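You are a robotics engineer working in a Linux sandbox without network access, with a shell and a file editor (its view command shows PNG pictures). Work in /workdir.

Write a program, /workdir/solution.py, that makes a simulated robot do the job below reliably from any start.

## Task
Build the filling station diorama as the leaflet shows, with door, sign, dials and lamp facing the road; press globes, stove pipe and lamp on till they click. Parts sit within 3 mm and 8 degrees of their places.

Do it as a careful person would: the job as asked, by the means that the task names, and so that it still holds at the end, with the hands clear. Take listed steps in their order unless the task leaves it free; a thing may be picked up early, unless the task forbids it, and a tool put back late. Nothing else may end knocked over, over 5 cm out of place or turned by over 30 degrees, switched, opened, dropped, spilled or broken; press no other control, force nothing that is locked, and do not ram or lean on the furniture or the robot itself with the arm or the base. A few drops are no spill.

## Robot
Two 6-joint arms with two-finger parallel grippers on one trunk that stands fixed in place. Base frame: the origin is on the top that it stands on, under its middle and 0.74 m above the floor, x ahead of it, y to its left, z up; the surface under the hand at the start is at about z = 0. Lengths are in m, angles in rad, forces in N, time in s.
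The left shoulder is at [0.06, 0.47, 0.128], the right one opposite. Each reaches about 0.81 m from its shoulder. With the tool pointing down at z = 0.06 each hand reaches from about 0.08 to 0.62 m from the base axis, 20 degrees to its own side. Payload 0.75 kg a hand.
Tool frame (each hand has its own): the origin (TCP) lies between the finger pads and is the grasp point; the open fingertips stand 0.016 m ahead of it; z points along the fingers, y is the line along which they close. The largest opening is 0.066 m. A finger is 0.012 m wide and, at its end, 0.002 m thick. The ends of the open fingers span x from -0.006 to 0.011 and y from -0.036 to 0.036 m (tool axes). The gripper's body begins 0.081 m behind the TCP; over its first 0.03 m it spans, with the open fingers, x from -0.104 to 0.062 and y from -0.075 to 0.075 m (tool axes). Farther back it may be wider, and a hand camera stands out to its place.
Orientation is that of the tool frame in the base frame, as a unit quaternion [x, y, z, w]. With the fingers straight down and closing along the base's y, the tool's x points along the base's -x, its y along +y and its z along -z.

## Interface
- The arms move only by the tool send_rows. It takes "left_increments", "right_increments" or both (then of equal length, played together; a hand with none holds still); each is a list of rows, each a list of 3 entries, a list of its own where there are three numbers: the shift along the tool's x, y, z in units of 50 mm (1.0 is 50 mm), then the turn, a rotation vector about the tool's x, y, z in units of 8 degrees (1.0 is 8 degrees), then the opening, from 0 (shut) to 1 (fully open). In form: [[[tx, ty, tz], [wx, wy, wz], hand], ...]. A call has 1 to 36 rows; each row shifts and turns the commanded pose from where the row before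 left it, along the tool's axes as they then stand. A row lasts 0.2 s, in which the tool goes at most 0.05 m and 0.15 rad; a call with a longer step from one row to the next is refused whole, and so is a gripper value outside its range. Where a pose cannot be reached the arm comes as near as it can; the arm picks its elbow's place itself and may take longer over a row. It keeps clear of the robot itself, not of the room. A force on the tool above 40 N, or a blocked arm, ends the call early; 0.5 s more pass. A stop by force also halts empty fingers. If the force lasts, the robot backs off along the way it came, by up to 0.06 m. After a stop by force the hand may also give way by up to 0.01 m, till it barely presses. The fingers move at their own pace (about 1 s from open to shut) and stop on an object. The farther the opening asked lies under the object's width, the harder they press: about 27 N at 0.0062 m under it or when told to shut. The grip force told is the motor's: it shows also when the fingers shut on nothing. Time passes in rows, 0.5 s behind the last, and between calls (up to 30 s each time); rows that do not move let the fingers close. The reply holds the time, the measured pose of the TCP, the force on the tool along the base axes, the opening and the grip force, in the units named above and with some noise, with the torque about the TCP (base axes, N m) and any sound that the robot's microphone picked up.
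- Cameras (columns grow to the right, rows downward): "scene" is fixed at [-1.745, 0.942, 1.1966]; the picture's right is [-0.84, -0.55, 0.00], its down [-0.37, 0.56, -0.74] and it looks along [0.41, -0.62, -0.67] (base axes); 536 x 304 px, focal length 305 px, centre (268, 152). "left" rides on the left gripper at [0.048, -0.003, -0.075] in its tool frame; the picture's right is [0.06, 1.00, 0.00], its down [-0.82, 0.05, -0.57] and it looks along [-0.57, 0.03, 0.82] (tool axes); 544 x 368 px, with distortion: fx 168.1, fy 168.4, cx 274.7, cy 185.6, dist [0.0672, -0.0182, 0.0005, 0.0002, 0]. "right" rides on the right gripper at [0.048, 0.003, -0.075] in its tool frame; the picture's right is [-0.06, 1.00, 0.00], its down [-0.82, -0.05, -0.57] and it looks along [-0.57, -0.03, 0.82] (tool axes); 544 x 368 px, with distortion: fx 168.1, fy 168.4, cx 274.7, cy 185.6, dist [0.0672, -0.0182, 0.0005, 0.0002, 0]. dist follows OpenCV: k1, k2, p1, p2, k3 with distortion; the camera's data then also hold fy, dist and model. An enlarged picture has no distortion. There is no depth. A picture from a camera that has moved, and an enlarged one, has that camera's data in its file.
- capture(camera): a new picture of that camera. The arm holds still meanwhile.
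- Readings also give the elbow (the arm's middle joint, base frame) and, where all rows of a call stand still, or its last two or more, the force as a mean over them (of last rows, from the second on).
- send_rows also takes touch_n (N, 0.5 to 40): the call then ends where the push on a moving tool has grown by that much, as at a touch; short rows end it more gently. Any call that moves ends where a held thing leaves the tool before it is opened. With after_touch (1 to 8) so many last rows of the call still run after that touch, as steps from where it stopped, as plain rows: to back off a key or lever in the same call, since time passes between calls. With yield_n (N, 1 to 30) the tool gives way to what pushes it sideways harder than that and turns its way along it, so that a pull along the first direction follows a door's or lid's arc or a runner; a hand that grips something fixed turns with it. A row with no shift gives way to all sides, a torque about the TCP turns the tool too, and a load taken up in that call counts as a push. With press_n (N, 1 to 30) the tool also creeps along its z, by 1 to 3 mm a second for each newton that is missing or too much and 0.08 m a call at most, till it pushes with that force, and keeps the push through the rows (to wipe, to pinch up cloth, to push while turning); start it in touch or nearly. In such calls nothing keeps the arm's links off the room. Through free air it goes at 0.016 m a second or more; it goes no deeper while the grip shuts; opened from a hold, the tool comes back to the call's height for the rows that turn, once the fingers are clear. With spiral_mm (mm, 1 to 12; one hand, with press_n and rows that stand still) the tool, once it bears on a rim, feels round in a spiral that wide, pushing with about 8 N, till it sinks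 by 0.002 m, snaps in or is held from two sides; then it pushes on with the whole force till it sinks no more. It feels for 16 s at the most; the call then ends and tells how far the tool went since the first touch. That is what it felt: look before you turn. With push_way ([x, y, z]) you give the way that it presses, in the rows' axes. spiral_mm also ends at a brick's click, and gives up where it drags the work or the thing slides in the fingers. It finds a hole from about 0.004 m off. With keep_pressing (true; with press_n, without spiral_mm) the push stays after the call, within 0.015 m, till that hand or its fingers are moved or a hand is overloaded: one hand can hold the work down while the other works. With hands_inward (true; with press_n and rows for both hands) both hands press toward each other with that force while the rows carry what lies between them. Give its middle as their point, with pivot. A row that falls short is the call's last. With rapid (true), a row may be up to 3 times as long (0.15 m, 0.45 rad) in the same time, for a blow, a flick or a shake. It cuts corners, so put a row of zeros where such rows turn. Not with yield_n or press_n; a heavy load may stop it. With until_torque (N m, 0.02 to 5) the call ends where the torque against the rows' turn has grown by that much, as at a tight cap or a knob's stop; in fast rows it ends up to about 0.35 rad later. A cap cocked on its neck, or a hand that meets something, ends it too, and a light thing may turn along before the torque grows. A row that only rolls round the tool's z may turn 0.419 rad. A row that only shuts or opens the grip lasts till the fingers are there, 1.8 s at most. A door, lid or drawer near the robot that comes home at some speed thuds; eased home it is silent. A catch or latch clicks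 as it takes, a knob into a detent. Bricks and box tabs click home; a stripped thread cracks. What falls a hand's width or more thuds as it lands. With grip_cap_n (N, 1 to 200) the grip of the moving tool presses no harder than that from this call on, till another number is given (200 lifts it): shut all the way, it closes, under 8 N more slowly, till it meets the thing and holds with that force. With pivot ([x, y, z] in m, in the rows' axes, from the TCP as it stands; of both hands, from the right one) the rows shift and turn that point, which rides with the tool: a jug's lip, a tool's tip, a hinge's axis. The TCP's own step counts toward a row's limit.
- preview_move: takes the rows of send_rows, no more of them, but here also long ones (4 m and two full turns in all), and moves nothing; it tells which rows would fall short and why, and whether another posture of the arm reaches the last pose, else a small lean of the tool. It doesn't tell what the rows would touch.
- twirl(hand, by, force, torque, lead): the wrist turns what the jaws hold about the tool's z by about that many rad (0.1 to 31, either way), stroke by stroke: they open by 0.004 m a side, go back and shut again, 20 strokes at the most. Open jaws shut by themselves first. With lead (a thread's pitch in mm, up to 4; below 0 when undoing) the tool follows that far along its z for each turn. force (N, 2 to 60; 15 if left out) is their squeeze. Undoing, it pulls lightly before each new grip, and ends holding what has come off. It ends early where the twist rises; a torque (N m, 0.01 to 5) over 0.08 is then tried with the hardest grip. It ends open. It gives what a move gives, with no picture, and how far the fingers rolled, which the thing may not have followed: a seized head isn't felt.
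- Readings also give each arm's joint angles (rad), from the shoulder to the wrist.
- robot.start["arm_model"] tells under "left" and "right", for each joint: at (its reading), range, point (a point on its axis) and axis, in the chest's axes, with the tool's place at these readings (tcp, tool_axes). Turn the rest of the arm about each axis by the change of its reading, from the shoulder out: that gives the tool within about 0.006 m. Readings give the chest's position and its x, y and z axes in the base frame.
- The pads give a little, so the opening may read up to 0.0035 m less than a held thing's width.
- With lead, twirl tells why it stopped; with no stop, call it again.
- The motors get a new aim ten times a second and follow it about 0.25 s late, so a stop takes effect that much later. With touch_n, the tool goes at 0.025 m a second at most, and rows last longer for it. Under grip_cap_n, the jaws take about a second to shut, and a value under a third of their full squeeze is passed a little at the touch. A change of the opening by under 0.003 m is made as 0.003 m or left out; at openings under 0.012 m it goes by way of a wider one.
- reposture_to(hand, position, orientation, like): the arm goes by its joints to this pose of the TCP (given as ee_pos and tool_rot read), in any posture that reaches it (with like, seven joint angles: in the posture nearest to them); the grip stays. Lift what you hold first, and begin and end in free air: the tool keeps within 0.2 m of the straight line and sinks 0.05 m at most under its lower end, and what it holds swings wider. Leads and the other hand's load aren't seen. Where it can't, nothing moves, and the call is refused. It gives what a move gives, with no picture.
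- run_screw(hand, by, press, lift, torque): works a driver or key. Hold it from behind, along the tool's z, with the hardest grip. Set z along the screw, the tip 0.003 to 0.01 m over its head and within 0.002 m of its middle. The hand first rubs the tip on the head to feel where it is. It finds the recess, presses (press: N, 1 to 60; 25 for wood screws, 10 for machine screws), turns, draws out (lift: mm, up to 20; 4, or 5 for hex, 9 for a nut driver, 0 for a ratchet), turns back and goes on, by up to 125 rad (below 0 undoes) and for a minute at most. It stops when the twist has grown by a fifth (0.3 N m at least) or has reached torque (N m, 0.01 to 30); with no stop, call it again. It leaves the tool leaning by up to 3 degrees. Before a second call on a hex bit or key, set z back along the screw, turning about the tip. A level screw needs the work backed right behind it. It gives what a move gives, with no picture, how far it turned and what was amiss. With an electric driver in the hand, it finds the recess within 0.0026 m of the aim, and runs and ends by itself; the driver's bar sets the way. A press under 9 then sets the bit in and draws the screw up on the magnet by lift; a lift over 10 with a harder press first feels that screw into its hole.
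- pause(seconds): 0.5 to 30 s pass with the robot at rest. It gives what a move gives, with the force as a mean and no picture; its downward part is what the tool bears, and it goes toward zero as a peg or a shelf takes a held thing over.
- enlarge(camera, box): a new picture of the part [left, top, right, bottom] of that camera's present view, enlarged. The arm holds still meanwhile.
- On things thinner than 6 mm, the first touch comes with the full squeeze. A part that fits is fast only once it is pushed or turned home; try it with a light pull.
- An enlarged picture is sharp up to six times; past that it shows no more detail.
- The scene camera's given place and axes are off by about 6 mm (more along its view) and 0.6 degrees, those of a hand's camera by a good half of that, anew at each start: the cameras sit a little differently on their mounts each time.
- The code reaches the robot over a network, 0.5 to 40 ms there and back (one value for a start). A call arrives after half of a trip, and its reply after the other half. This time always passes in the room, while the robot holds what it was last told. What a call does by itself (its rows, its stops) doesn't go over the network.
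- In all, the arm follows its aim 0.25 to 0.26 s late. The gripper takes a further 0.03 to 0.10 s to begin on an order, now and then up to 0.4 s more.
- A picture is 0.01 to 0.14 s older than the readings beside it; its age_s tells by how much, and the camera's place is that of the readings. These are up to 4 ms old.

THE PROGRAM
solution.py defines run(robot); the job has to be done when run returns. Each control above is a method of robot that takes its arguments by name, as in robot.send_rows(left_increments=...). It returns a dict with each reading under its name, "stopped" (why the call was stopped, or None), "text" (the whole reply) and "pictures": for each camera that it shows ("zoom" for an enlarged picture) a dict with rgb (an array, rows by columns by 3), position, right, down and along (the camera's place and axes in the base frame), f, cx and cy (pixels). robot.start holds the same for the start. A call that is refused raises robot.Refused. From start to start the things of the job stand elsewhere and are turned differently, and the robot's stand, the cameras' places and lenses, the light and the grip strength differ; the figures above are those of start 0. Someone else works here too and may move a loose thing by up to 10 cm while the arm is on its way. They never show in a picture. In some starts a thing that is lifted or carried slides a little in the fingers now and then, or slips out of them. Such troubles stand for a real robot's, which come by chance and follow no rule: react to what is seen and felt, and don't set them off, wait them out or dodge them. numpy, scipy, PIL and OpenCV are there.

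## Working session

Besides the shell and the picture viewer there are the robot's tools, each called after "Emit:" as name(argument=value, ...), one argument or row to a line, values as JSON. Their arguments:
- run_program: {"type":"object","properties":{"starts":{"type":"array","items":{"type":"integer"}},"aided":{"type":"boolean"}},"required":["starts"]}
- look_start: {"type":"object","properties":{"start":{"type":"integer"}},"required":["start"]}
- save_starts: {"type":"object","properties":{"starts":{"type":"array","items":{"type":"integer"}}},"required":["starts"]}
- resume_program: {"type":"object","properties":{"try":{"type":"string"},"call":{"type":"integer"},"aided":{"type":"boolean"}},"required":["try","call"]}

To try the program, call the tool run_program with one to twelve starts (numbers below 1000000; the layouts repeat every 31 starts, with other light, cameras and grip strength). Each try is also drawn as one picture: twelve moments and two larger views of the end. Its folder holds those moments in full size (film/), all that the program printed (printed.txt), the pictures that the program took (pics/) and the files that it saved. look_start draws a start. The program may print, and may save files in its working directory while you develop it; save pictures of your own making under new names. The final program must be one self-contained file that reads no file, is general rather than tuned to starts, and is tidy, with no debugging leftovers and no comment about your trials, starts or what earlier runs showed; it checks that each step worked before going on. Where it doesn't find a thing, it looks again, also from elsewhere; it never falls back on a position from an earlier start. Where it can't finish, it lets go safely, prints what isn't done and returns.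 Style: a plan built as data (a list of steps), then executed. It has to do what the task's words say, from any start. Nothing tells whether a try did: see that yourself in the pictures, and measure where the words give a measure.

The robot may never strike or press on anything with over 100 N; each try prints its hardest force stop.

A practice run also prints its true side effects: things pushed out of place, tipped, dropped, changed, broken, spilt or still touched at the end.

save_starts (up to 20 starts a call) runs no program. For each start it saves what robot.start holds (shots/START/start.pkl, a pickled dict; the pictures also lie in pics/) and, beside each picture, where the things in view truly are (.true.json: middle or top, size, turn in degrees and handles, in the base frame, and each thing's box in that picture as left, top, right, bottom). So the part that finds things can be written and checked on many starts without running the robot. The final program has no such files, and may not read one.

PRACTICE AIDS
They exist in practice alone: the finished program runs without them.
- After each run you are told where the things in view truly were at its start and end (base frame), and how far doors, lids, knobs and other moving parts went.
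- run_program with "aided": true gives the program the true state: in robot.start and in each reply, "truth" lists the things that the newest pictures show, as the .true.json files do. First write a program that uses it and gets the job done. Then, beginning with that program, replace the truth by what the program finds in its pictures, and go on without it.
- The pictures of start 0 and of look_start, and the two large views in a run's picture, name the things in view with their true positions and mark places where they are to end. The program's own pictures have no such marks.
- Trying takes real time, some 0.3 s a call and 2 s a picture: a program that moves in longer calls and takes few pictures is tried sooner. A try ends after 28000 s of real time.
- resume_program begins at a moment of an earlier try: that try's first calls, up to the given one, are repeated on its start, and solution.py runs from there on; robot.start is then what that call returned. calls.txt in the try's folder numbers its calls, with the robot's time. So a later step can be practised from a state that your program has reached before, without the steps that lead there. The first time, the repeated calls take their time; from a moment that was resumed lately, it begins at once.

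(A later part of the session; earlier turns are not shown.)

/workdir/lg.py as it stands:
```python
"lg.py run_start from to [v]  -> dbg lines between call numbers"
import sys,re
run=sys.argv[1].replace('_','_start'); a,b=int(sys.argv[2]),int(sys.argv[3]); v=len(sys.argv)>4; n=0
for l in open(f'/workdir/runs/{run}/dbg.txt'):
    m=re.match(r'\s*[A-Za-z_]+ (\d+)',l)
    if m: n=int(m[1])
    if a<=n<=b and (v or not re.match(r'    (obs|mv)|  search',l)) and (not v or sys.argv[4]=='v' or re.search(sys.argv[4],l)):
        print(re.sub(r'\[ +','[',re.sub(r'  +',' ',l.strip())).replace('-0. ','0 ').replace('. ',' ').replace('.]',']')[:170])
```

```bash
cd /workdir && python lg.py 016_1 174 235 '^(?!    obs.*(board|base))' | cut -c1-150 | head -70; echo ------; python lg.py 016_30 204 260 '^(?!    obs.*(board|base))' | cut -c1-150 | grep -v '^mv' | head -50
```

```text
obs 174 r f665 back wall sup 0.46 n 32 step [0.1 -0.1 0.1 0 0 0 ]
regain 174 t274 back wall sup 0.46 n 32 moved [0 0 0 0 0 0]
check 174 t274 None offset [-0.1 0 0.1 0.2 0 -0.2] sd
STEP 174 t274 cpu 64 shop front
plan 174 t274 shop front left 3.9 tilt 0 az -30 cam up > tilt 0 az 32 cam lo final [0 0 66] w5 d6
search 178 shop front [353 221 46] up1.0 e0.36 c0.12
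obs 178 l f386 shop front sup 0.37 n 187 step [0 -0.1 0 -0.1 0 0 ]
confirm 178 t293 shop front 0.36/0.11 0.33/0.11 0.36/0.12 moved [-1.1 0.2 -0.2 0.2 0.4 -0.2]
mv 179 t295 3 off [-0.1 0.7 -0.9 0.3 0.1 0.1] F [8.2 -8.2 1.2]
search 180 shop front [352 220 47] up1.0 e0.48 c0.11
obs 180 l f299 shop front sup 0.49 n 120 step [0 -0.1 -0.2 0 0 -0.1]
confirm 180 t295 shop front 0.36/0.11 0.49/0.11 0.33/0.11 0.43/0.08 0.36/0.11 0.49/0.11 moved [-0.8 -0.1 0 0.5 1.3 -0.2]
mv 181 t298 3 off [-1.2 -0.9 -0.8 0.2 0 -0.4] F [-0.1 -1.4 4.8]
obs 182 l f321 shop front sup 0.54 n 154 step [0.5 0.2 0.3 -0.1 -0.7 0.2]
mv 183 t298 1 off [0.5 0.7 -1.2 0.2 0.3 -0.1] F [8.8 -8.8 0.1]
mv 184 t299 1 off [0.6 0.9 0.3 0 -0.1 0 ] F [8.7 -7.3 -0.6]
mv 185 t300 4 off [0 0 0.3 -0.2 -0.2 0.1] F [0.6 -0.6 4.2]
grip 186 t302 0.0 -> 3.7 F 33.3 moved [0.1 0.1 0.7 0 0 0 ]
mv 187 t303 6 off [-0.8 -0.1 -1 0.1 0.2 -0.1] F [0.9 -0.4 -6.5]
obs 188 l f274 shop front sup 0.46 n 47 step [0.2 -0.8 -0.1 -1.3 -0.6 -0.1]
regain 188 t303 shop front sup 0.46 n 47 moved [0.2 -0.8 0 -1.2 -0.6 -0.1]
obs 192 l f276 shop front sup 0.42 n 127 step [-0.3 0.8 -0.7 1.8 0.2 0.1]
regain 192 t318 shop front sup 0.42 n 127 moved [-0.2 0.7 -0.5 1.8 0.2 0.1]
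obs 193 l f291 shop front sup 0.42 n 131 step [0 0.1 -0.3 0.1 0 0 ]
watch 193 t318 None offset [-2.7 0 99.5 -0.2 2 0.1] sd [0.24 0.29 0.48 0.24 0.16 0.13]
mv 194 t320 4 off [-1.6 -0.7 -0.3 0.1 0 0.3] F [12.9 -18.3 4.7]
obs 196 r f617 shop front sup 0.35 n 130 step [1 0.3 1.4 -0.2 -0.7 -0.1]
obs 197 l f293 shop front sup 0.41 n 131 step [-0.2 0.2 -0.5 0.1 0.2 -0.1]
watch 197 t325 None offset [0.4 -1.3 81.7 0.1 -0.3 0.3] sd [0.18 0.27 0.37 0.23 0.13 0.1 ]
mv 198 t326 1 off [0.4 0.1 -2 0.1 -0.1 -0.1] F [-3.4 4 3.1]
mv 199 t327 1 off [0.2 0 2.4 0.2 0 -0.1] F [-6.3 8.4 -3.7]
mv 200 t327 1 off [0.5 -0.2 -1.6 -0.1 0.3 0.1] F [11.5 -15.7 4.2]
mv 201 t328 1 off [0.7 0.1 -1.6 0.1 0.3 0.1] F [8.2 -10.1 -0.4]
mv 202 t329 3 off [-0.8 0.3 3.4 0 -0.4 0.1] F [12.1 -15.9 8 ]
peck 202 t329 False offset [-0.3 -0.2 73.9 0.4 0 0.1] sd
mv 203 t330 1 off [-0.7 0.1 -0.8 -0.3 -0.2 0 ] F [-12.1 14.1 -6.3]
mv 204 t331 1 off [-0.3 -0.2 -0.6 0.2 0 -0.2] F [-11.4 14.6 -5.6]
mv 205 t332 1 off [0.2 -0.4 0.4 0.1 0 0.1] F [8.2 -11.3 5.2]
mv 206 t333 4 off [0 0.2 3.1 0 -0.1 0.1] F [10 -15.6 7.6]
peck 206 t333 False offset [-0.2 0.2 73.6 0.1 0 0 ] sd
mv 207 t334 1 off [0 0 -3.4 0.4 0.1 0.2] F [-10.2 14.1 -6.1]
mv 208 t334 1 off [0.2 0.2 -1 0.2 0.2 -0.4] F [5.5 -6.4 -2.6]
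mv 209 t335 1 off [0.9 0.8 -0.7 0.2 0 0 ] F [8.8 -11.7 0.6]
mv 210 t336 1 off [0.9 0.3 0.8 -0.3 -0.2 0.1] F [13.6 -17.8 4.1]
mv 211 t338 5 off [-0.3 -0.1 4.5 -0.4 0 0.2] F [7.5 -10.3 3.7]
peck 211 t338 False offset [0.5 -0.2 75 0 -0.4 0 ] sd
mv 212 t338 1 off [-0.5 0.4 0.7 -0.3 0.1 0.2] F [-10.5 14.9 -6.1]
mv 213 t339 1 off [0.7 0 0.2 0.4 0.1 0 ] F [-10.8 15.1 -6.1]
mv 214 t340 1 off [-0.2 -0.5 -3.3 0.2 0 0 ] F [14 -18.5 4.8]
mv 215 t341 1 off [-0.8 -0.9 0.9 0 0 0 ] F [7.6 -11.6 0.9]
mv 216 t342 5 off [-0.3 -0.2 3 -0.3 -0.3 0.2] F [8.8 -13.7 3.9]
peck 216 t342 False offset [0.5 0.1 73.5 0.3 -0.3 -0.1] sd
mv 217 t343 1 off [-0.2 0.1 -1.2 0.1 0 0 ] F [-10.9 14.9 -4.8]
bear 218 t344 [0 0 0] read [8.6 -12.2 5.9] moved [0.8 -0.5 0.4 -0.1 -0.1 0 ] {}
obs 219 r f617 shop front sup 0.37 n 129 step [-0.1 -0.5 0.5 -1.6 -0.6 0.1]
obs 220 l f291 shop front sup 0.53 n 131 step [0 -0.5 0 -0.4 0.4 0.1]
watch 220 t344 None offset [3.1 0.9 78.8 0.5 -2 0.1] sd [0.21 0.39 0.43 0.34 0.14 0.13]
mv 221 t345 1 off [1.7 0.6 0.3 -0.1 -0.2 -0.2] F [-10 14.8 -6.1]
mv 222 t346 1 off [0.4 0.3 0.1 0.2 0.2 -0.1] F [-10.9 15.4 -6.8]
mv 223 t347 1 off [-0.5 -1.2 -1.6 0.3 0.1 0.1] F [9.1 -13.1 1.8]
mv 224 t347 1 off [-1.5 -1 0.8 -0.1 0.1 0 ] F [14 -18.6 5.3]
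mv 225 t349 5 off [-0.1 -0.2 -0.3 0 0 -0.1] F [13.1 -18.7 5.2]
peck 225 t349 True offset [0.2 -0.2 70.2 0 0 0.1] sd
slide_home 226 t353 True offset [0.7 0.6 -0.1 0.2 -0.3 0.2] sd
bear 227 t354 [0 0 0] read [8 -11.5 3.1] moved [0 -0.1 0.1 0.1 -0.1 0 ] {}
grip 228 t355 14.0 -> 13.9 F 0.1 moved [0.3 -0.5 0.2 0.1 0.2 0 ]
mv 229 t357 6 off [-0.1 0.6 -0.3 -0.2 0 -0.1] F [0.7 -1.1 -6.5]
obs 230 l f295 shop front sup 0.52 n 50 step [0 0 0 0 0 0]
regain 230 t357 shop front sup 0.52 n 50 moved [-1.1 -0.3 1 0.7 2.4 -0.2]
obs 231 r f674 shop front sup 0.00 n 90 step [0.2 0.1 -0.9 -0.4 -0.3 0.1]
------
obs 204 r f726 back wall sup 0.56 n 31 step [-0.1 0.1 0 0.1 0 0 ]
regain 204 t296 back wall sup 0.56 n 31 moved [0 0.3 -0.1 0.1 0 0 ]
check 204 t296 None offset [-0.3 -0.3 0 -0.2 0.2 -0.5] sd
STEP 204 t296 cpu 68 shop front
plan 204 t296 shop front left 4.0 tilt 6 az -2 cam up > tilt 6 az -91 cam up final [0 0 66] w5 d6
search 208 shop front [300 170 47] up1.0 e0.36 c0.14
obs 208 l f397 shop front sup 0.36 n 211 step [0 -0.1 -0.1 -0.2 0 0.1]
confirm 208 t316 shop front 0.36/0.14 0.35/0.16 0.36/0.14 moved [-0.6 0.3 0 0 0.2 -0.2]
search 210 shop front [299 170 47] up1.0 e0.52 c0.12
obs 210 l f304 shop front sup 0.52 n 119 step [-0.1 0.1 -0.3 0.1 0.2 -0.1]
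confirm 210 t318 shop front 0.36/0.14 0.51/0.12 0.35/0.16 0.47/0.08 0.36/0.14 0.52/0.12 moved [-0.9 0.4 -0.1 0.5 1.5 -0.1]
obs 212 l f315 shop front sup 0.38 n 147 step [0.6 -1.3 0.5 -0.2 -0.3 0.1]
grip 218 t325 0.0 -> 3.9 F 33.5 moved [-1 0.6 -0.3 -0.2 -0.1 0 ]
obs 220 l f264 shop front sup 0.55 n 111 step [-0.4 -0.6 0.3 -1.3 -0.1 0.1]
regain 220 t327 shop front sup 0.55 n 111 moved [-0.4 -0.6 0.3 -1.3 -0.1 0.1]
obs 224 l f265 shop front sup 0.43 n 108 step [0.7 -1.8 1.1 -2 -0.9 0.6]
regain 224 t342 shop front sup 0.43 n 108 moved [0.7 -1.5 0.8 -2.1 -0.9 0.6]
obs 225 l f283 shop front sup 0.42 n 126 step [0.1 -1 0.9 -1.6 0.1 0 ]
watch 225 t342 None offset [6 0 102.6 0.8 -3.7 0.1] sd [0.26 0.41 0.87 0.34 0.17 0.14]
obs 228 r f626 shop front sup 0.40 n 127 step [-0.3 0.1 0.3 0 -0.2 -0.6]
obs 229 l f288 shop front sup 0.45 n 126 step [0 -0.2 0.3 0.1 0 0.1]
watch 229 t347 None offset [0.7 1.2 82.4 0.3 -0.1 -0.1] sd [0.18 0.31 0.8 0.26 0.13 0.1 ]
peck 234 t352 False offset [-0.4 1.4 80.5 0.2 -0.6 0 ] sd
peck 239 t357 False offset [-0.1 2.5 80.2 0.4 -0.7 0.2] sd
peck 244 t362 False offset [2.9 -4.3 77 0.1 -0.7 -0.8] sd
peck 249 t366 False offset [-1.6 -1 79.4 0.5 -0.4 -0.4] sd
bear 251 t368 [0 0 0] read [-1.2 -7.4 8.1] moved [0.4 -0.5 -0.2 0.4 0.2 0 ] {}
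obs 252 r f630 shop front sup 0.39 n 127 step [0.4 -1.4 -1 -2.6 -0.8 -0.8]
obs 253 l f280 shop front sup 0.34 n 127 step [-0.1 0.6 -1.1 1 0 0.4]
watch 253 t368 None offset [0.9 0.3 76.8 0.8 -1.2 -0.6] sd [0.22 0.37 0.47 0.32 0.16 0.14]
peck 258 t372 False offset [-0.1 0.8 76.2 0.4 -0.5 0.3] sd
```

```bash
cd /workdir && cat rv2.py && python rv2.py 2 1.3 1 016_1:196,197,230,231
```

```text
"rv2.py cols scale draw(0/1) run:calls run:calls ...   -> v/a.png"
from rv import *
ims=[];lab=[]
def model_of(name):
    if name=='board': return board_model()
    if name=='base': return base_model()
    return next((KINDS[s.kind].model for s in PLAN if s.name==name),None)
for a in sys.argv[4:]:
    run,calls=a.split(':'); run=run.replace('_','_start') if 'start' not in run else run
    for v in views(run,set(eval('['+calls+']'))).values():
        B=[Body(model_of(k),p) for k,p in v.things.items() if model_of(k)] if sys.argv[3]=='1' else []
        ims.append(draw(v,B,[TABLE],float(sys.argv[2]),6)); lab.append(f'{run[-8:]} {v.n} {v.side}')
sheet(ims,lab,'v/a.png',int(sys.argv[1]),1)
```

```bash
cd /workdir && cat src/20_models.py src/30_vision.py
```

```text
# ---------------------------------------------------------------- the kit, in mm
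# Each model stands on z = 0 and faces -y, the side of the road.

def peg(x, y, z, radius, height, paint, nose=2.5, tip=0.55, sides=16):
    profile = [(radius, 0), (radius, height - nose), (radius * tip, height)]
    return lathe(profile, paint, (x, y, z), sides, crease=50)


def trough(x, y, z, length, width, wall, height, paint):
    """Four low walls round a slot of the given inner size."""
    a, b, up = length / 2, width / 2, (z, z + height)
    return [s for side in (-1, 1) for s in (
        box((x - a - wall, x + a + wall), (y + side * b, y + side * (b + wall)), up, paint),
        box((x + side * a, x + side * (a + wall)), (y - b, y + b), up, paint))]


def table_model():
    return Model([box((-400, 700), 900, (-30, 0), "table")])


def board_model():
    return Model([box(390, 150, (-9, -0.3), "wood"), decal("+z", -0.3, (389.7, 149.7), "mat", 30),
                  lathe([(3, 0), (3, 11)], "other", (352, 22, 0), 8)])


def base_model():
    top, tall, core, lip, slot = 16.14§, 75.65§, 4.92§, 8.95§, 2.97§
    cx, cy, sx, sy = -65.11§, 41.31§, 50.08§, 31.04§
    ex, ey = 138.27§, 88.62§
    solids = [box(140, 90, (0, top), "walnut", 1.5), decal("+z", top, (ex, ey), "paving"),
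              decal("+z", top, (ex, (-ey, -70.37§)), "road", 2),
              decal("+z", top, ((-113.40§, -16.58§), (10.74§, 72.44§)), "floor", 2),
              decal("+z", top, ((-1.16§, ex), (27.67§, ey)), "grass", 2)]
    up, low = (top, top + tall), (top, top + 74.61§)
    pr, ph, pn, pt = 2.50§, 7.10§, 1.54§, 0.50§
    for a, b in product((-1, 1), repeat=2):
        x, y = cx + a * sx, cy + b * sy
        solids += [box((x - core, x + core), (y - core, y + core), up, "cream"), peg(x, y, up[1], pr, ph, "cream", pn, pt)]
        for side in (-1, 1):
            solids += [box((x - a * core, x - a * lip), (y + side * slot, y + side * core), low, "cream"),
                       box((x + side * slot, x + side * core), (y - b * core, y - b * lip), low, "cream")]
    x, y, d, r, h, n, t = -65.05§, 44.11§, 12.99§, 2.29§, 7.94§, 1.57§, 0.59§
    solids += [peg(x + s * d, y, top, r, h, "white", n, t) for s in (-1, 1)]
    x, y, d, r, h, n, t = 55.07§, -45.86§, 44.14§, 2.97§, 7.82§, 2.43§, 0.63§
    solids += [peg(x + s * d, y, top, r, h, "white", n, t) for s in (-1, 1)]
    solids += [peg(31.95§, 46.20§, top, 3.91§, 7.93§, "white", 1.92§, 0.75§), peg(118.01§, 21.72§, top, 2.38§, 8.88§, "white", 0.75§, 0.75§)]
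    return Model(solids + trough(80.10§, 75.37§, top, 77.88§, 5.37§, 1.73§, 8.90§, "hedge"))


def finger_model():
    """One finger in the tool's frame, shut."""
    rings = []
    for back, y1 in ((0, 1.44), (42, 21.2), (70, 29)):
        x0, x1, y0 = -1.1 - 0.39 * back, 8.9 + 0.19 * back, -0.2 + 0.11 * back
        rings.append([(x, y, 15 - back) for x, y in ((x0, y0), (x1, y0), (x1, y1), (x0, y1))])
    knuckle = lathe([(10.2, 6.5), (10.2, 30)], "other", (18.2, 0, -50.5), 12, spin(-X * np.pi / 2))
    return Model([Solid(rings, "hand"), knuckle, box((-29, 23), (6, 34), (-77, -45), "other")])


def slab(length, height, paint, fillet):
    return box(length / 2, 2.5, (0, height), paint, fillet)


def back_model():
    return Model([slab(89.07§, 75.98§, "brick", 1.0)])


def side_model():
    w, z0, z1, rim, bar = 13.95§, 32.55§, 60.54§, 2.27§, 1.00§
    solids = [slab(51.08§, 76.09§, "brick", 1.0)]
    for face, level in (("-y", -2.5), ("+y", 2.5)):
        solids.append(decal(face, level, (w, (z0, z1)), "white"))
        middle = (z0 + z1) / 2
        solids += [decal(face, level, ((a * bar, a * (w - rim)), span), "glass", 2)
                   for a in (-1, 1) for span in ((z0 + rim, middle - bar), (middle + bar, z1 - rim))]
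    return Model(solids)


def front_model():
    w, sill, head, x0, x1 = 44.48§, 23.54§, 60.18§, -35.22§, 9.18§
    spans = [(w, (0, sill)), (w, (head, 75.89§)), ((-w, x0), (sill, head)), ((x1, w), (sill, head)),
             ((-14.96§, -12.51§), (sill, head))]
    return Model([box(x, 2.5, z, "green") for x, z in spans]
                 + [decal("-y", -2.5, ((13.43§, 36.79§), (1.70§, 58.29§)), "white"),
                    decal("-y", -2.5, ((17.31§, 32.79§), (31.36§, 53.60§)), "glass", 2),
                    decal("-y", -2.5, (39.20§, (63.36§, 72.77§)), "white"),
                    decal("-y", -2.5, (37.10§, (66.97§, 69.34§)), "red", 2)])


def sign_model():
    return Model([slab(72, 30, "grey", 1.0), decal("-y", -2.5, (35.05§, (9.69§, 29.48§)), "red"),
                  decal("-y", -2.5, (33.44§, (10.99§, 27.45§)), "white", 2)])


def fence_model():
    w, half, top, sill = 37.98§, 2.95§, 39.90§, 12.11§
    pickets = [box((x - half, x + half), 2.45, (sill - 1, top), "white", 0.8) for x in np.linspace(half - w, w - half, 8)]
    return Model(pickets + [box(w, 2.5, (0, sill), "white", 0.8), box(w, 2.5, (28.14§, 34.03§), "white", 0.5)])


def counter_model():
    z, r, d = 28.53§, 2.80§, 13
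    return Model([box(21.96§, 8.97§, (0, z), "walnut", 0.5), box(23.01§, 10.08§, (z, 30.32§), "oak", 0.5)]
                 + [decal("-z", 0, disc(s * d, 0, r), "black") for s in (-1, 1)])


def roof_model():
    top = 9.14§
    x, y, a, b, h = -9.07§, 11.14§, 16.93§, 12.93§, 22.00§
    c, d, e = 0.70§, 14.43§, 10.41§
    return Model([box(60.06§, 40.78§, (0, top), "cream", 0.6), decal("+z", top, (57.98§, 38.90§), "road"),
                  box((x - a, x + a), (y - b, y + b), (top, h), "cream", 0.8),
                  peg(40.04§, 20.06§, top, 2.42§, 7.92§, "cream", 1.75§, 0.56§)]
                 + [decal("+z", h, ((x + s * c, x + s * d), (y - e, y + e)), "glass") for s in (-1, 1)]
                 + trough(-0.06§, -30.83§, top, 72.97§, 5.84§, 2.44§, 7.69§, "cream"))


def island_model():
    top, d, r, h, n, t = 10.76§, 23.04§, 3.99§, 9.20§, 2.21§, 0.71§
    first, width, pitch, z0, z1 = -53.20§, 13.08§, 21.34§, 1.95§, 9.18§
    return Model([box(54.95§, 14.87§, (0, top), "white", 1.5)] + [peg(s * d, 0, top, r, h, "white", n, t, 4) for s in (-1, 1)]
                 + [decal(face, 15 * s, ((-s * x, -s * (x + width)), (z0, z1)), "black")
                    for face, s in (("-y", -1), ("+y", 1)) for x in first + pitch * np.arange(5)])


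def pump_model(paint):
    w, d, top, zc = 10.93§, 8.39§, 53.78§, 41.60§
    hose = [(w, -3.18§, 37.92§), (w, -3.29§, 24.38§), (w, 0.09§, 15.68§), (w, 2.84§, 28.59§), (w, 2.85§, 44.95§)]
    lw = 7.54§
    return Model([box(w, d, (0, top), paint, 1.2), peg(0, 0, top, 2.47§, 6.91§, paint, 1.45§, 0.50§),
                  decal("-y", -d, disc(0, zc, 8.50§), "black"), decal("-y", -d, disc(0, zc, 7.58§), "white", 2),
                  decal("-y", -d, (lw, (7.47§, 27.73§)), "white"), decal("-y", -d, (lw, (15.57§, 20.64§)), "black", 2),
                  decal("-z", 0, (4, 4), "black")]
                 + [rod(a, b, 1.1, "black") for a, b in zip(hose, hose[1:])])


def drum_model():
    r, hoop, top, half = 11.1, 11.91§, 32.12§, 0.3
    return Model([lathe([(r, 0), (r, top - half)], "blue")]
                 + [lathe([(hoop, z - half), (hoop, z + half)], "blue") for z in (0.80§, 12.58§, 22.35§, top - half)])


def pipe_model():
    socket, shaft, cap, z0, z1 = 7.48§, 6.01§, 8.53§, 30.95§, 12.21§
    return Model([lathe([(socket, 0), (socket, 9.38§), (shaft, z1)], "black", crease=60),
                  lathe([(shaft, z1), (shaft, z0)], "black"),
                  lathe([(cap, z0), (cap, 32.60§), (1.03§, 37.21§)], "black")])


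def lamp_model():
    foot, stem, pole, z0, z1, z2 = 7.91§, 6.43§, 3.01§, 14.63§, 42.21§, 92.06§
    reach, top, z3, z4 = -20.08§, 103.95§, 97.12§, 90.06§
    arm = [(0, 0, z2), (0, 0, 99.75§), (0, -4.62§, top), (0, -17.94§, 103.99§), (0, reach, 101.86§), (0, reach, z3)]
    return Model([lathe([(foot, 0), (foot, 10.12§), (stem, z0)], "green", crease=60),
                  lathe([(stem, z0), (stem, 38.18§), (pole, z1)], "green", crease=60),
                  lathe([(pole, z1), (pole, z2)], "green", sides=16),
                  lathe([(8.97§, z4), (9.08§, 90.87§), (2.82§, z3)], "green", (0, reach, 0)),
                  lathe([(1.38§, 86.32§), (3.33§, 87.13§), (4.16§, z4)], "white", (0, reach, 0), 12),
                  decal("-z", 0, disc(0, 0, 3.68§), "black")]
                 + [rod(a, b, 1.89§, "green") for a, b in zip(arm, arm[1:])])


def globe_model():
    neck, z = 6.74§, 7.91§
    ball = [(neck, z), (9.02§, 12.17§), (10.08§, 16.00§), (9.51§, 20.84§), (6.71§, 24.71§), (2.45§, 26.55§), (0.3, 26.76§)]
    return Model([lathe([(6.71§, 0), (neck, z)], "white"), lathe(ball, "white", crease=80),
                  decal("-z", 0, disc(0, 0, 3.2), "grey")])


def rack_model(length):
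    return Model([box(length / 2, (s * 3§, s * 8§), (0, 10§), "wood", 0.5) for s in (-1, 1)])


def keep_out_model():
    """The space behind the board in which the leaflet leans, and the walls."""
    steps = [box((-290, 290), (165 + 35 * k, 420), (-9, 45 + 50 * k), "other") for k in range(6)]
    return Model(steps + [box(900, (335, 420), (-9, 600), "other"), box((620, 700), 600, (-9, 600), "other")])


def plinth_model():
    return Model([lathe([(r, 0), (r, h)], "other") for r, h in ((112, 20), (78, 80), (60, 170))])

# ---------------------------------------------------------------- pictures and edge fitting

class View:
    """One picture as a pinhole camera sees it; `pose` is the camera's place in the room."""

    def __init__(self, picture):
        rgb = picture["rgb"]
        self.size = np.array(rgb.shape[1::-1])
        self.f = float(picture["f"])
        self.centre = np.array([picture["cx"], picture["cy"]]) - 0.5
        if "dist" in picture:
            given = np.array([[self.f, 0, self.centre[0]], [0, picture["fy"], self.centre[1]], [0, 0, 1]])
            self.f *= 1.065
            plain = np.array([[self.f, 0, self.centre[0]], [0, self.f, self.centre[1]], [0, 0, 1]])
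            maps = cv2.initUndistortRectifyMap(given, np.array(picture["dist"], float), None, plain,
                                               tuple(int(n) for n in self.size), cv2.CV_32FC1)
            rgb = cv2.remap(rgb, *maps, cv2.INTER_CUBIC, borderMode=cv2.BORDER_REPLICATE)
        self.rgb = rgb
        self.soft = cv2.GaussianBlur(rgb.astype(np.float32), (0, 0), 0.7)
        self.margin = 3
        axes = np.stack([picture[k] for k in ("right", "down", "along")], 1)
        self.pose = frame(Rotation.from_matrix(axes).as_matrix(), picture["position"])
        self.gain = np.ones(3, np.float32)
        self.arm, self.hand = None, []

    @property
    def eye(self):
        return self.pose[:3, 3]

    def project(self, points):
        local = (points - self.eye) @ self.pose[:3, :3]
        depth = np.maximum(local[..., 2:], 1e-4)
        return self.centre + self.f * local[..., :2] / depth, depth[..., 0]

    def rays(self, pixels):
        return unit(np.c_[(pixels - self.centre) / self.f, np.ones(len(pixels))]) @ self.pose[:3, :3].T

    def inside(self, pixels, margin=0):
        edge = self.margin + margin
        return np.all((pixels > edge) & (pixels < self.size - 1 - edge), -1)

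    def colours(self, pixels):
        grid = np.asarray(pixels, np.float32).reshape(len(pixels), -1, 2)
        got = [cv2.remap(self.soft, grid[k:k + 30000], None, cv2.INTER_LINEAR, borderMode=cv2.BORDER_REPLICATE)
               for k in range(0, len(grid), 30000)]
        return np.minimum(np.concatenate(got).reshape(*pixels.shape[:-1], 3) * self.gain, 255 * self.gain.min())

    def grid(self, step):
        u, v = np.meshgrid(*(np.arange(self.margin, n - self.margin, step, dtype=float) for n in self.size))
        return np.c_[u.ravel(), v.ravel()]

    def balance(self, bodies):
        """Sets exposure and white balance by the large level surfaces in view."""
        pixels = self.grid(14)
        _, paint, normal, _ = cast(bodies + self.hand, self.eye, self.rays(pixels))
        colours = self.soft[pixels[:, 1].astype(int), pixels[:, 0].astype(int)]
        use = np.isin(paint, GROUND_PAINTS) & (normal[:, 2] > 0.9) & (colours.max(1) < 250)
        if use.sum() > 15:
            ratio = np.log(PAINT_RGB[paint[use]] / (colours[use] + 1))
            level = ratio.mean(1, keepdims=True)
            self.gain = np.exp(np.percentile(level, 40) + np.median(ratio - level, 0)).astype(np.float32)


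@dataclass
class Outline:
    """Points on a body's visible edges, with the picture's normal and the paint on either side."""
    points: np.ndarray
    normals: np.ndarray
    paints: np.ndarray
    weights: np.ndarray
    edge: np.ndarray
    part: np.ndarray


def outline(view, body, others, spacing):
    model, rot = body.model, body.pose[:3, :3]
    to_camera = inv(view.pose) @ body.pose
    sight = apply(inv(body.pose), view.eye) - model.edges[:, 0]
    facing = np.einsum("eij,ej->ei", model.edges[:, 2:], sight) > model.fillet[:, None]
    rim = facing[:, 0] ^ facing[:, 1]
    grazing = model.flat & (np.sum(model.edges[:, 2] * unit(sight), 1) < 0.17)
    edge = np.flatnonzero(rim | (facing[:, 0] & model.sharp & ~grazing))
    a, b = apply(to_camera, model.edges[edge, 0]), apply(to_camera, model.edges[edge, 1])
    low, high = -view.centre / view.f, (view.size - view.centre) / view.f
    walls = np.array([[1, 0, -low[0]], [-1, 0, high[0]], [0, 1, -low[1]], [0, -1, high[1]], [0, 0, 1]])
    at_a, at_b = (p @ walls.T - [0, 0, 0, 0, 0.02] for p in (a, b))
    cut = at_a / (at_a - at_b + 1e-15)
    t0, t1 = np.where(at_a < 0, cut, 0).max(1), np.where(at_b < 0, cut, 1).min(1)
    keep = (t1 > t0) & ~np.any((at_a < 0) & (at_b < 0), 1)
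    edge, t0, t1, a, b = edge[keep], t0[keep], t1[keep], a[keep], b[keep]
    a, b = a + t0[:, None] * (b - a), a + t1[:, None] * (b - a)
    along = view.f * (b[:, :2] / b[:, 2:] - a[:, :2] / a[:, 2:])
    length = np.linalg.norm(along, axis=1)
    count = np.floor(np.minimum(length / spacing, 3 * np.sqrt(length / spacing)) + (edge * 0.618) % 1).astype(int)
    k = np.repeat(np.arange(len(edge)), count)
    s = (np.arange(len(k)) - np.repeat(np.cumsum(count) - count, count) + 0.5) / count[k]
    s = s * a[k, 2] / (s * a[k, 2] + (1 - s) * b[k, 2])
    part, edge = t0[k] + s * (t1 - t0)[k], edge[k]
    first, last, side, other = np.moveaxis(model.edges[edge], 1, 0)
    outward = unit(np.cross(last - first, sight[edge]))
    outward *= np.sign(np.sum(outward * (side + other), 1, keepdims=True))
    outward = np.where(rim[edge, None], outward, unit(side + other))
    points = first + part[:, None] * (last - first) + model.fillet[edge, None] * outward
    normals = unit(along[k, ::-1] * [1, -1])
    world = apply(body.pose, points)
    pixels, depth = view.project(world)
    aside = (1.8 + 0.12 * model.fillet[edge] * view.f / depth)[:, None] * normals
    probes = np.concatenate([pixels - aside, pixels + aside, pixels])
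    dist, paint, normal, owner = (x.reshape(3, len(k), *x.shape[1:])
                                  for x in cast([body] + others + view.hand, view.eye, view.rays(probes)))
    reach = np.linalg.norm(world - view.eye, axis=1)
    hidden = (dist[2] < reach - 0.5 * MM - 2 * model.fillet[edge]) | np.any(owner[:2] > len(others), 0)
    alike = paint[0] == paint[1]
    seam = alike & (np.sum(normal[0] * normal[1], 1) > 0.85) & (np.abs(dist[0] - dist[1]) < 4 * MM)
    keep = ~hidden & ~seam & np.any(owner[:2] == 0, 0) & view.inside(pixels)
    weights = np.where(alike, 0.4, 1.0) * np.where(rim[edge] | model.flat[edge], 1.0, 0.6)
    weights *= PAINT_TRUST[paint[:2]].min(0)
    keep &= weights > 0
    return Outline(points[keep], normals[keep], paint[:2].T[keep], weights[keep], edge[keep], part[keep])


def probe(view, pixels, line, reach):
    """Looks along each normal for edges between the expected paints: their offsets and merits."""
    steps = np.arange(-reach - 5, reach + 6)
    tangents = line.normals[:, ::-1] * [1, -1]
    spots = pixels[:, None] + steps[:, None] * line.normals[:, None]
    colours = sum(view.colours(spots + d * tangents[:, None]) for d in (-1.3, 0.0, 1.3)) / 3
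    tones = tone(colours)
    root = np.power(colours + 6, 0.8)
    slope = np.linalg.norm(root[:, 2:] - root[:, :-2], axis=2)
    left, mid, right = slope[:, 3:-5], slope[:, 4:-4], slope[:, 5:-3]
    offsets = steps[5:-5] + np.clip(0.5 * (left - right) / np.minimum(left + right - 2 * mid, -1e-6), -0.5, 0.5)
    near = (tones[:, 2:-8] + tones[:, 3:-7]) / 2, (tones[:, 7:-3] + tones[:, 8:-2]) / 2
    far = tones[:, :-10], tones[:, 10:]
    paints = line.paints.T[..., None]
    dimmer = np.min([np.where(paints[k] < 0, 9, PAINT_TONE[paints[k], 0] - near[k][..., 0]) for k in (0, 1)], 0)
    shadow = np.clip(dimmer - 0.3, 0, 0.7)[..., None] * np.float32(X)
    suits = [np.maximum(likeness(near[k] + shadow, paints[k]), 0.6 * likeness(far[k] + shadow, paints[k])) for k in (0, 1)]
    contrast = (near[1] - near[0]) ** 2 @ np.float32([3, 1, 1])
    merit = (mid >= left) & (mid > right) & view.inside(spots[:, 5:-5])
    merit = merit * mid ** 2 / (mid ** 2 + 2.2 ** 2) * contrast / (contrast + 0.07 ** 2)
    merit *= (0.12 + 0.88 * suits[0]) * (0.12 + 0.88 * suits[1])
    best = np.argsort(-merit, axis=1)[:, :4]
    return np.take_along_axis(offsets, best, 1), np.take_along_axis(merit, best, 1)


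@dataclass
class Fit:
    move: np.ndarray
    cov: np.ndarray
    support: float
    count: int


def fit(views, bodies, others, about, cov, origin=np.eye(4), spacing=7.0, loosest=25.0):
    """Finds the rigid motion of `bodies` that lays their edges on those in the views.

    The motion is expected near `origin`, with covariance `cov` about the point `about`.
    `others` only hide things and give the background. `support` tells how much of the outline
    was found in the end."""
    prior, move, doubt = np.linalg.inv(cov), np.eye(4), cov
    posterior, support, count = cov, 0.0, 0
    for stage in range(5):
        moved = [Body(b.model, move @ b.pose) for b in bodies]
        pivot = apply(move, about)
        rows = []
        for view, body in product(views, moved):
            line = outline(view, body, [b for b in moved if b is not body] + others, spacing)
            if not len(line.points):
                continue
            world = apply(body.pose, line.points)
            pixels, depth = view.project(world)
            pull = np.c_[line.normals * view.f, -np.sum(line.normals * (pixels - view.centre), 1)]
            pull = (pull / depth[:, None]) @ view.pose[:3, :3].T
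            jac = np.c_[pull, np.cross(world - pivot, pull)]
            floor = np.hypot(0.6, 0.12 * MM * view.f / depth)
            loose = np.minimum(np.sqrt(np.sum((jac @ doubt) * jac, 1)), loosest)
            reach = int(np.percentile(loose, 85) * 2.5 + 4)
            rows.append((jac, *probe(view, pixels, line, reach), line.weights, floor, loose))
        if not rows:
            return Fit(move, cov, 0.0, 0)
        jac, offsets, merit, weights, floor, loose = (np.concatenate(x) for x in zip(*rows))
        away = gap(move, origin, apply(origin, about))
        step = np.zeros(6)
        if stage == 0:
            step, loose = vote(jac, offsets, merit, weights, floor, away, cov)
        for share in (1.0, 0.7, 0.5, 0.3, 0.15, 0.0) if stage < 3 else (0.3, 0.0, 0.0):
            sigma = np.hypot(floor, share * loose)[:, None]
            miss = offsets - (jac @ step)[:, None]
            belief = merit * np.exp(-0.5 * (miss / (1.4 * sigma)) ** 2)
            belief /= belief.sum(1, keepdims=True) + 0.12
            trust = belief.sum(1) * weights / (4 * sigma[:, 0] ** 2)
            aim = np.sum(belief * offsets, 1) / (belief.sum(1) + 1e-9)
            posterior = np.linalg.inv(prior + (jac.T * trust) @ jac)
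            step = posterior @ (jac.T @ (trust * aim) - prior @ away)
        found = np.max(merit * np.exp(-0.5 * (miss / (2 * sigma)) ** 2), 1)
        support, count = float(found @ weights / weights.sum()), len(weights)
        move = nudge(step, pivot) @ move
        doubt = 9 * posterior + 0.1 * np.outer(step, step)
        if stage and np.percentile(np.abs(jac @ step) / floor, 90) < 0.4:
            break
    return Fit(move, posterior, support, count)


def vote(jac, offsets, merit, weights, floor, away, cov):
    """Random search for the step that most edge points agree on, and how loosely it is known."""
    rng = np.random.default_rng(0)
    some = rng.permutation(len(jac))[:260]
    root, prior = np.linalg.cholesky(cov), np.linalg.inv(cov)
    loose = np.sqrt(np.sum((jac @ cov) * jac, 1))
    steps, scale = np.array([np.zeros(6), -away]), 1.0
    for scale in (1.2, 0.5, 0.22, 0.1):
        tries = np.concatenate([steps, np.repeat(steps, 480 // len(steps), 0)
                                + scale * rng.normal(size=(480 // len(steps) * len(steps), 6)) @ root.T])
        sigma = np.hypot(floor, 0.3 * scale * loose)[some, None]
        miss = (offsets[some] - (tries @ jac[some].T)[..., None]).astype(np.float32)
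        agree = np.max(merit[some] / (1 + (miss / sigma) ** 2), 2) @ weights[some] / weights[some].sum()
        agree -= 0.004 * np.sum(((tries + away) @ prior) * (tries + away), 1)
        steps = tries[np.argsort(-agree)[:12]]
    return steps[0], 0.12 * loose
```

View /workdir/v/a.png

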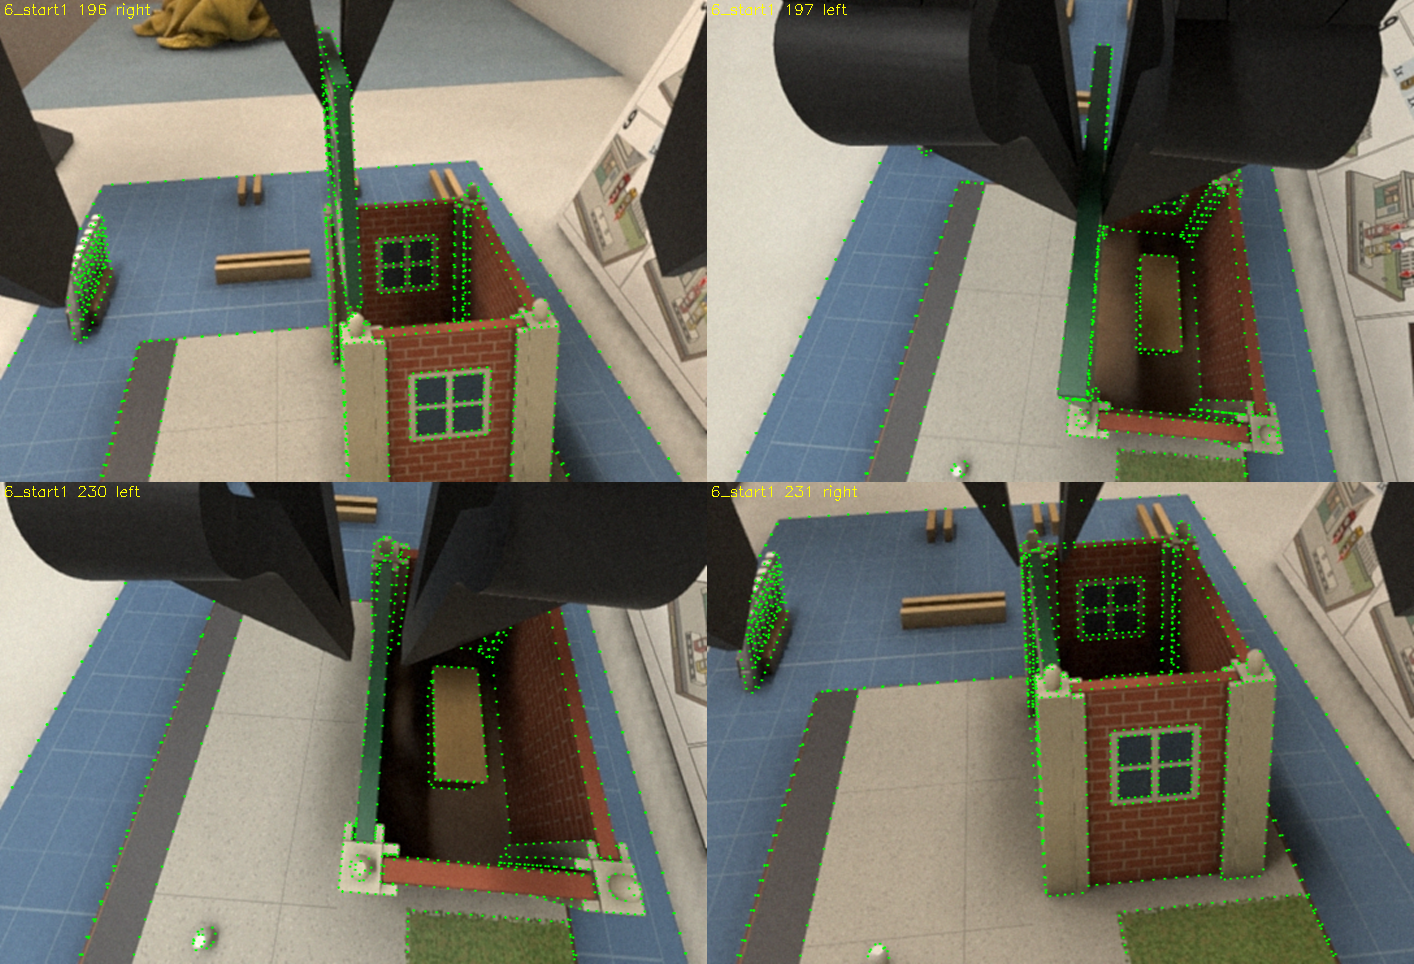

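```bash
cd /workdir && python lg.py 016_0 410 470 '^(?!    obs.*(board|base))' | cut -c1-150 | grep -v '^mv' | head -40; cat src/60_survey.py
```

```text
obs 410 l f1009 stove pipe sup 0.66 n 53 step [-0.7 -2.3 -1.2 0 -0.1 -0.4]
check 410 t602 None offset [0 0.2 0 0 -0.1 -0.4] sd
STEP 410 t602 cpu 103 sign
plan 410 t602 sign left 6.1 tilt 6 az 91 cam up > tilt 6 az -90 cam up final [0 0 21] w5 d9
grip 412 t613 66.0 -> 66.0 F 0.0 moved [0.1 0 0.2 -0.2 0 -0.1]
search 414 sign [479 153 24] up1.0 e0.51 c0.23
obs 414 l f449 sign sup 0.47 n 41 step [0.1 -1.4 -0.2 0.1 0 0.1]
confirm 414 t616 sign 0.50/0.22 0.39/0.24 0.51/0.22 moved [0.2 1.4 -0.1 -0.2 0.3 0.2]
search 416 sign [479 154 25] up1.0 e0.53 c0.22
obs 416 l f320 sign sup 0.57 n 51 step [0 -1.3 -0.7 0.2 0.3 0 ]
confirm 416 t618 sign 0.50/0.22 0.51/0.21 0.39/0.24 0.53/0.22 0.40/0.24 0.52/0.22 moved [-0.2 0.6 0.9 0 -0.9 -0.1]
obs 418 l f343 sign sup 0.53 n 48 step [0 -0.2 0.1 -0.1 0.1 0 ]
grip 424 t626 0.0 -> 4.0 F 27.0 moved [0.1 0.9 -0.2 -0.3 -0.2 0.1]
obs 426 l f289 sign sup 0.46 n 43 step [0 0.2 0.2 0.7 0.1 0 ]
regain 426 t628 sign sup 0.46 n 43 moved [0 0.2 0.1 0.7 0.1 0 ]
obs 430 l f290 sign sup 0.37 n 44 step [-0.2 0 -0.1 0.3 0.8 -0.1]
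regain 430 t639 sign sup 0.37 n 44 moved [-0.2 0 -0.1 0.3 0.8 -0.1]
obs 431 l f305 roof sup 0.67 n 168 step [-0.3 0.1 -0.1 0 -0.1 0 ]
obs 431 l f305 sign sup 0.37 n 49 step [-0.1 0 -0.1 0.2 0.4 0 ]
watch 431 t639 None offset [-0.9 0.6 32.7 -1.2 0.5 -0.2] sd [0.29 0.88 0.97 1.98 0.6 0.29]
obs 434 r f1009 roof sup 0.61 n 315 step [-0.1 -0.7 0.2 -0.2 0.1 0.1]
obs 434 r f1009 sign sup 0.37 n 48 step [0.1 0 -0.3 0 -0.7 0.1]
obs 435 l f292 roof sup 0.63 n 174 step [0.1 0 0.2 0 -0.1 0 ]
obs 435 l f292 sign sup 0.23 n 45 step [-0.1 0 -0.1 0.1 0.1 0.1]
watch 435 t645 None offset [-0.9 0.4 14.3 0.7 0.4 0.1] sd [0.18 0.36 0.32 0.64 0.36 0.17]
peck 440 t650 False offset [2.1 -0.2 7 0.1 -0.6 -0.2] sd
peck 445 t654 True offset [0.5 -0.9 3.2 -0.1 -0.3 0.2] sd
slide_home 446 t655 True offset [0.6 -0.6 -0.3 0 -0.1 0.2] sd
bear 447 t656 [0 0 0] read [-9 12.4 -5.8] moved [-0.3 0.1 3.4 0 0 0 ] {}
grip 448 t658 14.0 -> 13.9 F 0.1 moved [0.1 -0.1 0.5 0 0 0 ]
obs 450 l f321 sign sup 0.52 n 39 step [-0.1 -0.1 0.1 -0.3 0.3 0 ]
regain 450 t659 sign sup 0.52 n 39 moved [-0.3 -0.3 -0.5 -1.2 -10.5 0.3]
obs 451 r f958 sign sup 0.52 n 52 step [0.3 -0.1 0.2 -0.3 -0.8 0.4]
regain 451 t659 sign sup 0.52 n 52 moved [1 -0.2 1.1 0.3 -3.4 -3.7]
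check 451 t659 X offset [0.8 4.2 1.1 13.8 -1.2 -3.4] sd
Setback: the sign does not sit right.
grip 452 t662 14.0 -> 13.9 F 0.0 moved [0 -0.1 -0.1 0 0 0 ]
plan 452 t662 sign left 7.4 tilt 19 az -47 cam lo > tilt 12 az -90 cam lo final [0 0 21] w5 d9
obs 456 l f377 sign sup 0.46 n 59 step [0 0.2 -0.1 0.7 -0.2 0 ]
regain 456 t675 sign sup 0.46 n 59 moved [2.7 1 -1.2 -10.5 -11.4 5.9]


# ---------------------------------------------------------------- finding the base and the parts

TABLE_AREA = np.array([[0.08, -0.58], [0.62, 0.55]])
CLEAR_FIND = 0.44


def station_kind():
    """The board with the base on it, for telling roughly where both are."""
    top = 9 + 16
    return Kind(Model([box(390, 150, (0, 9), "mat"), box(140, (-80, 100), (9, top), "paving"),
                       decal("+z", top, (138, (-79, -60)), "road"), decal("+z", top, ((-113, -17), (21, 82)), "floor"),
                       decal("+z", top, ((-1, 138), (38, 99)), "grass")]), [UPRIGHT], 1)


def find_station(room, views):
    """Finds board and base in the first views; from then on the arms are measured against the board."""
    points, normals, paints, _ = skin(station_kind().model, 900)
    points, paints = points[normals[:, 2] > 0.9], paints[normals[:, 2] > 0.9]
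    kinds, which, counts = np.unique(paints, return_inverse=True, return_counts=True)
    weights = (counts ** -0.5)[which]
    clues = [Clues(view, [room.table]) for view in views]
    maps = [cv2.blur(np.stack([likeness(c.tones, k) - 0.25 for k in kinds], -1), (3, 3)) for c in clues]
    rng = np.random.default_rng(0)
    places = rng.uniform([0.2, -0.3, -np.pi], [0.55, 0.3, np.pi], (6000, 3))
    for jitter in (1.0, 0.6, 0.3, 0.15, 0.07, 0.0):
        poses = frame(Rotation.from_euler("z", places[:, 2:]).as_matrix(), np.c_[places[:, :2], 0 * places[:, 0]])
        values = 0
        for c, evidence in zip(clues, maps):
            v, u, seen = c.look_up(apply(poses, points))
            values = values + (evidence[v, u, which] * seen) @ weights
        keep = np.argsort(-values)[:20]
        places = np.repeat(places[keep], 40, 0) + rng.normal(size=(800, 3)) * jitter * [0.025, 0.025, 0.15]
    pose = poses[keep[0]] @ shift(z=9 * MM)
    room.board.put(None, pose, spread([0.02, 0.02, 0], [0, 0, 4]))
    room.base.put(room.board, pose @ shift(y=0.01), spread([3 * MM, 3 * MM, 0.1 * MM], [0.05, 0.05, 1]))
    for view in views:
        room.observe(view, room.board, [room.base], noise=spread(1.5 * MM, 0.5))


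def set_out(room):
    """Finds board and base in the first pictures, and returns those."""
    views = [room.view(arm, arm.lens) for arm in room.arms.values()]
    for view in views:
        room.calibrate(view)
    find_station(room, views)
    for view in views:
        view.balance(room.bodies())
        room.orient(view)
    room.board.put(None, room.board.pose, np.zeros((6, 6)))
    for arm in room.arms.values():
        arm.loosen_mount()
    room.bounds = [Body(keep_out_model(), room.board.pose)] + [Body(plinth_model(), shift(*p[:2])) for p in SHOULDER.values()]
    return views


def overlook(room, arm, pose):
    """The whole view from a pose, and enlargements of the ground before the fingers."""
    room.travel(arm, pose)
    room.look(arm)
    views = []
    for half in ([0, 0, 290, 196], [254, 0, 544, 196]):
        views.append(room.enlarge(arm, half))
        room.orient(views[-1])
    return views


def scan(room, inward):
    """Views of the whole table: each hand's camera sees its half, strip by strip."""
    views, middle = [], room.board.middle
    for arm in room.arms.values():
        y = middle[1] + np.sign(SHOULDER[arm.hand][1]) * (0.27 - inward)
        for x, tilt in ((middle[0] + 0.06, 6), (middle[0] + 0.11, 16), (middle[0] - 0.02, 0), (0.19, 0)):
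            views += overlook(room, arm, frame(leaning(0, tilt * DEG, 0)[0], [x, y, 0.19]))
        room.park(arm)
        views.append(room.look(arm))
    return views


def lay(room, part, pose, doubt=(1.5 * MM, 3.0)):
    """Notes that a part lies loose at a pose."""
    shifts, turns = doubt
    part.put(room.board, pose, spread([shifts, shifts, 0.6 * MM], [1.0, 1.0, turns]) * (4 if part.kind.ball else 1))
    part.found, part.placed = True, False
    part.rack = Body(part.kind.rack, pose) if part.kind.racked else None


def setting(room, part):
    """What to look for of a loose part, the bodies round it, and the ground that it may lie on."""
    kind = part.kind.in_rack if part.kind.racked else part.kind
    return kind, room.bodies([part, part.rack]) + room.bounds, Relief([room.board, room.base])


def area_round(point, reach):
    return point[:2] + np.array([[-reach], [reach]])


def seek(room, part, views, area):
    """Looks for a part in some views, within an area. Places where it was sought in vain count less."""
    part.found, part.rack, part.mark_seen = False, None, False
    kind, known, ground = setting(room, part)
    finds = search(kind, [Clues(view, known) for view in views], known, ground, area, 3 + 5 * kind.ball + len(part.refuted))
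    merits = [f.merit - 0.25 * sum(norm(apply(f.pose, part.centre) - place) < 0.015 for place in part.refuted) for f in finds]
    part.merit = max(merits, default=0.0)
    if part.merit > 0.3:
        lay(room, part, finds[np.argmax(merits)].pose)


def take_stock(room, views=()):
    """Scans the table, from other places if need be, till every loose part has shown clearly."""
    for inward in (0.0, 0.1, -0.07):
        unsure = [p for p in room.parts if not p.placed and not (p.found and p.merit > CLEAR_FIND)]
        if unsure:
            views = [*views, *scan(room, inward)]
        for part in unsure:
            part.found, part.rack = False, None
        for part in sorted(unsure, key=lambda p: list(KINDS).index(p.step.kind)):
            seek(room, part, views, TABLE_AREA)


def look_for(room, part):
    """Looks for a part round the place where it last was, then all over the table."""
    if part.parent:
        place = part.middle
        arm = min(room.arms.values(), key=lambda a: norm(SHOULDER[a.hand] - place))
        way = place - SHOULDER[arm.hand]
        views, arm.asked = [], WIDEST
        for swerve in (-0.5, 0.5):
            rot = leaning(np.arctan2(way[1], way[0]) + swerve, 10 * DEG, 0)[0]
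            poses = [frame(rot, np.r_[place[:2], height] + 0.02 * rot[:, 0]) for height in (0.15, 0.19, 0.24)]
            views += overlook(room, arm, room.vantage(arm, poses, part))
        seek(room, part, views, area_round(place, 0.14))
    if part.merit <= CLEAR_FIND or not part.found:
        take_stock(room)
    return part.found
```

```bash
cd /workdir && python rv2.py 3 0.85 0 016_0:414,416,426,434,450,451
```

```text
(no output)
```

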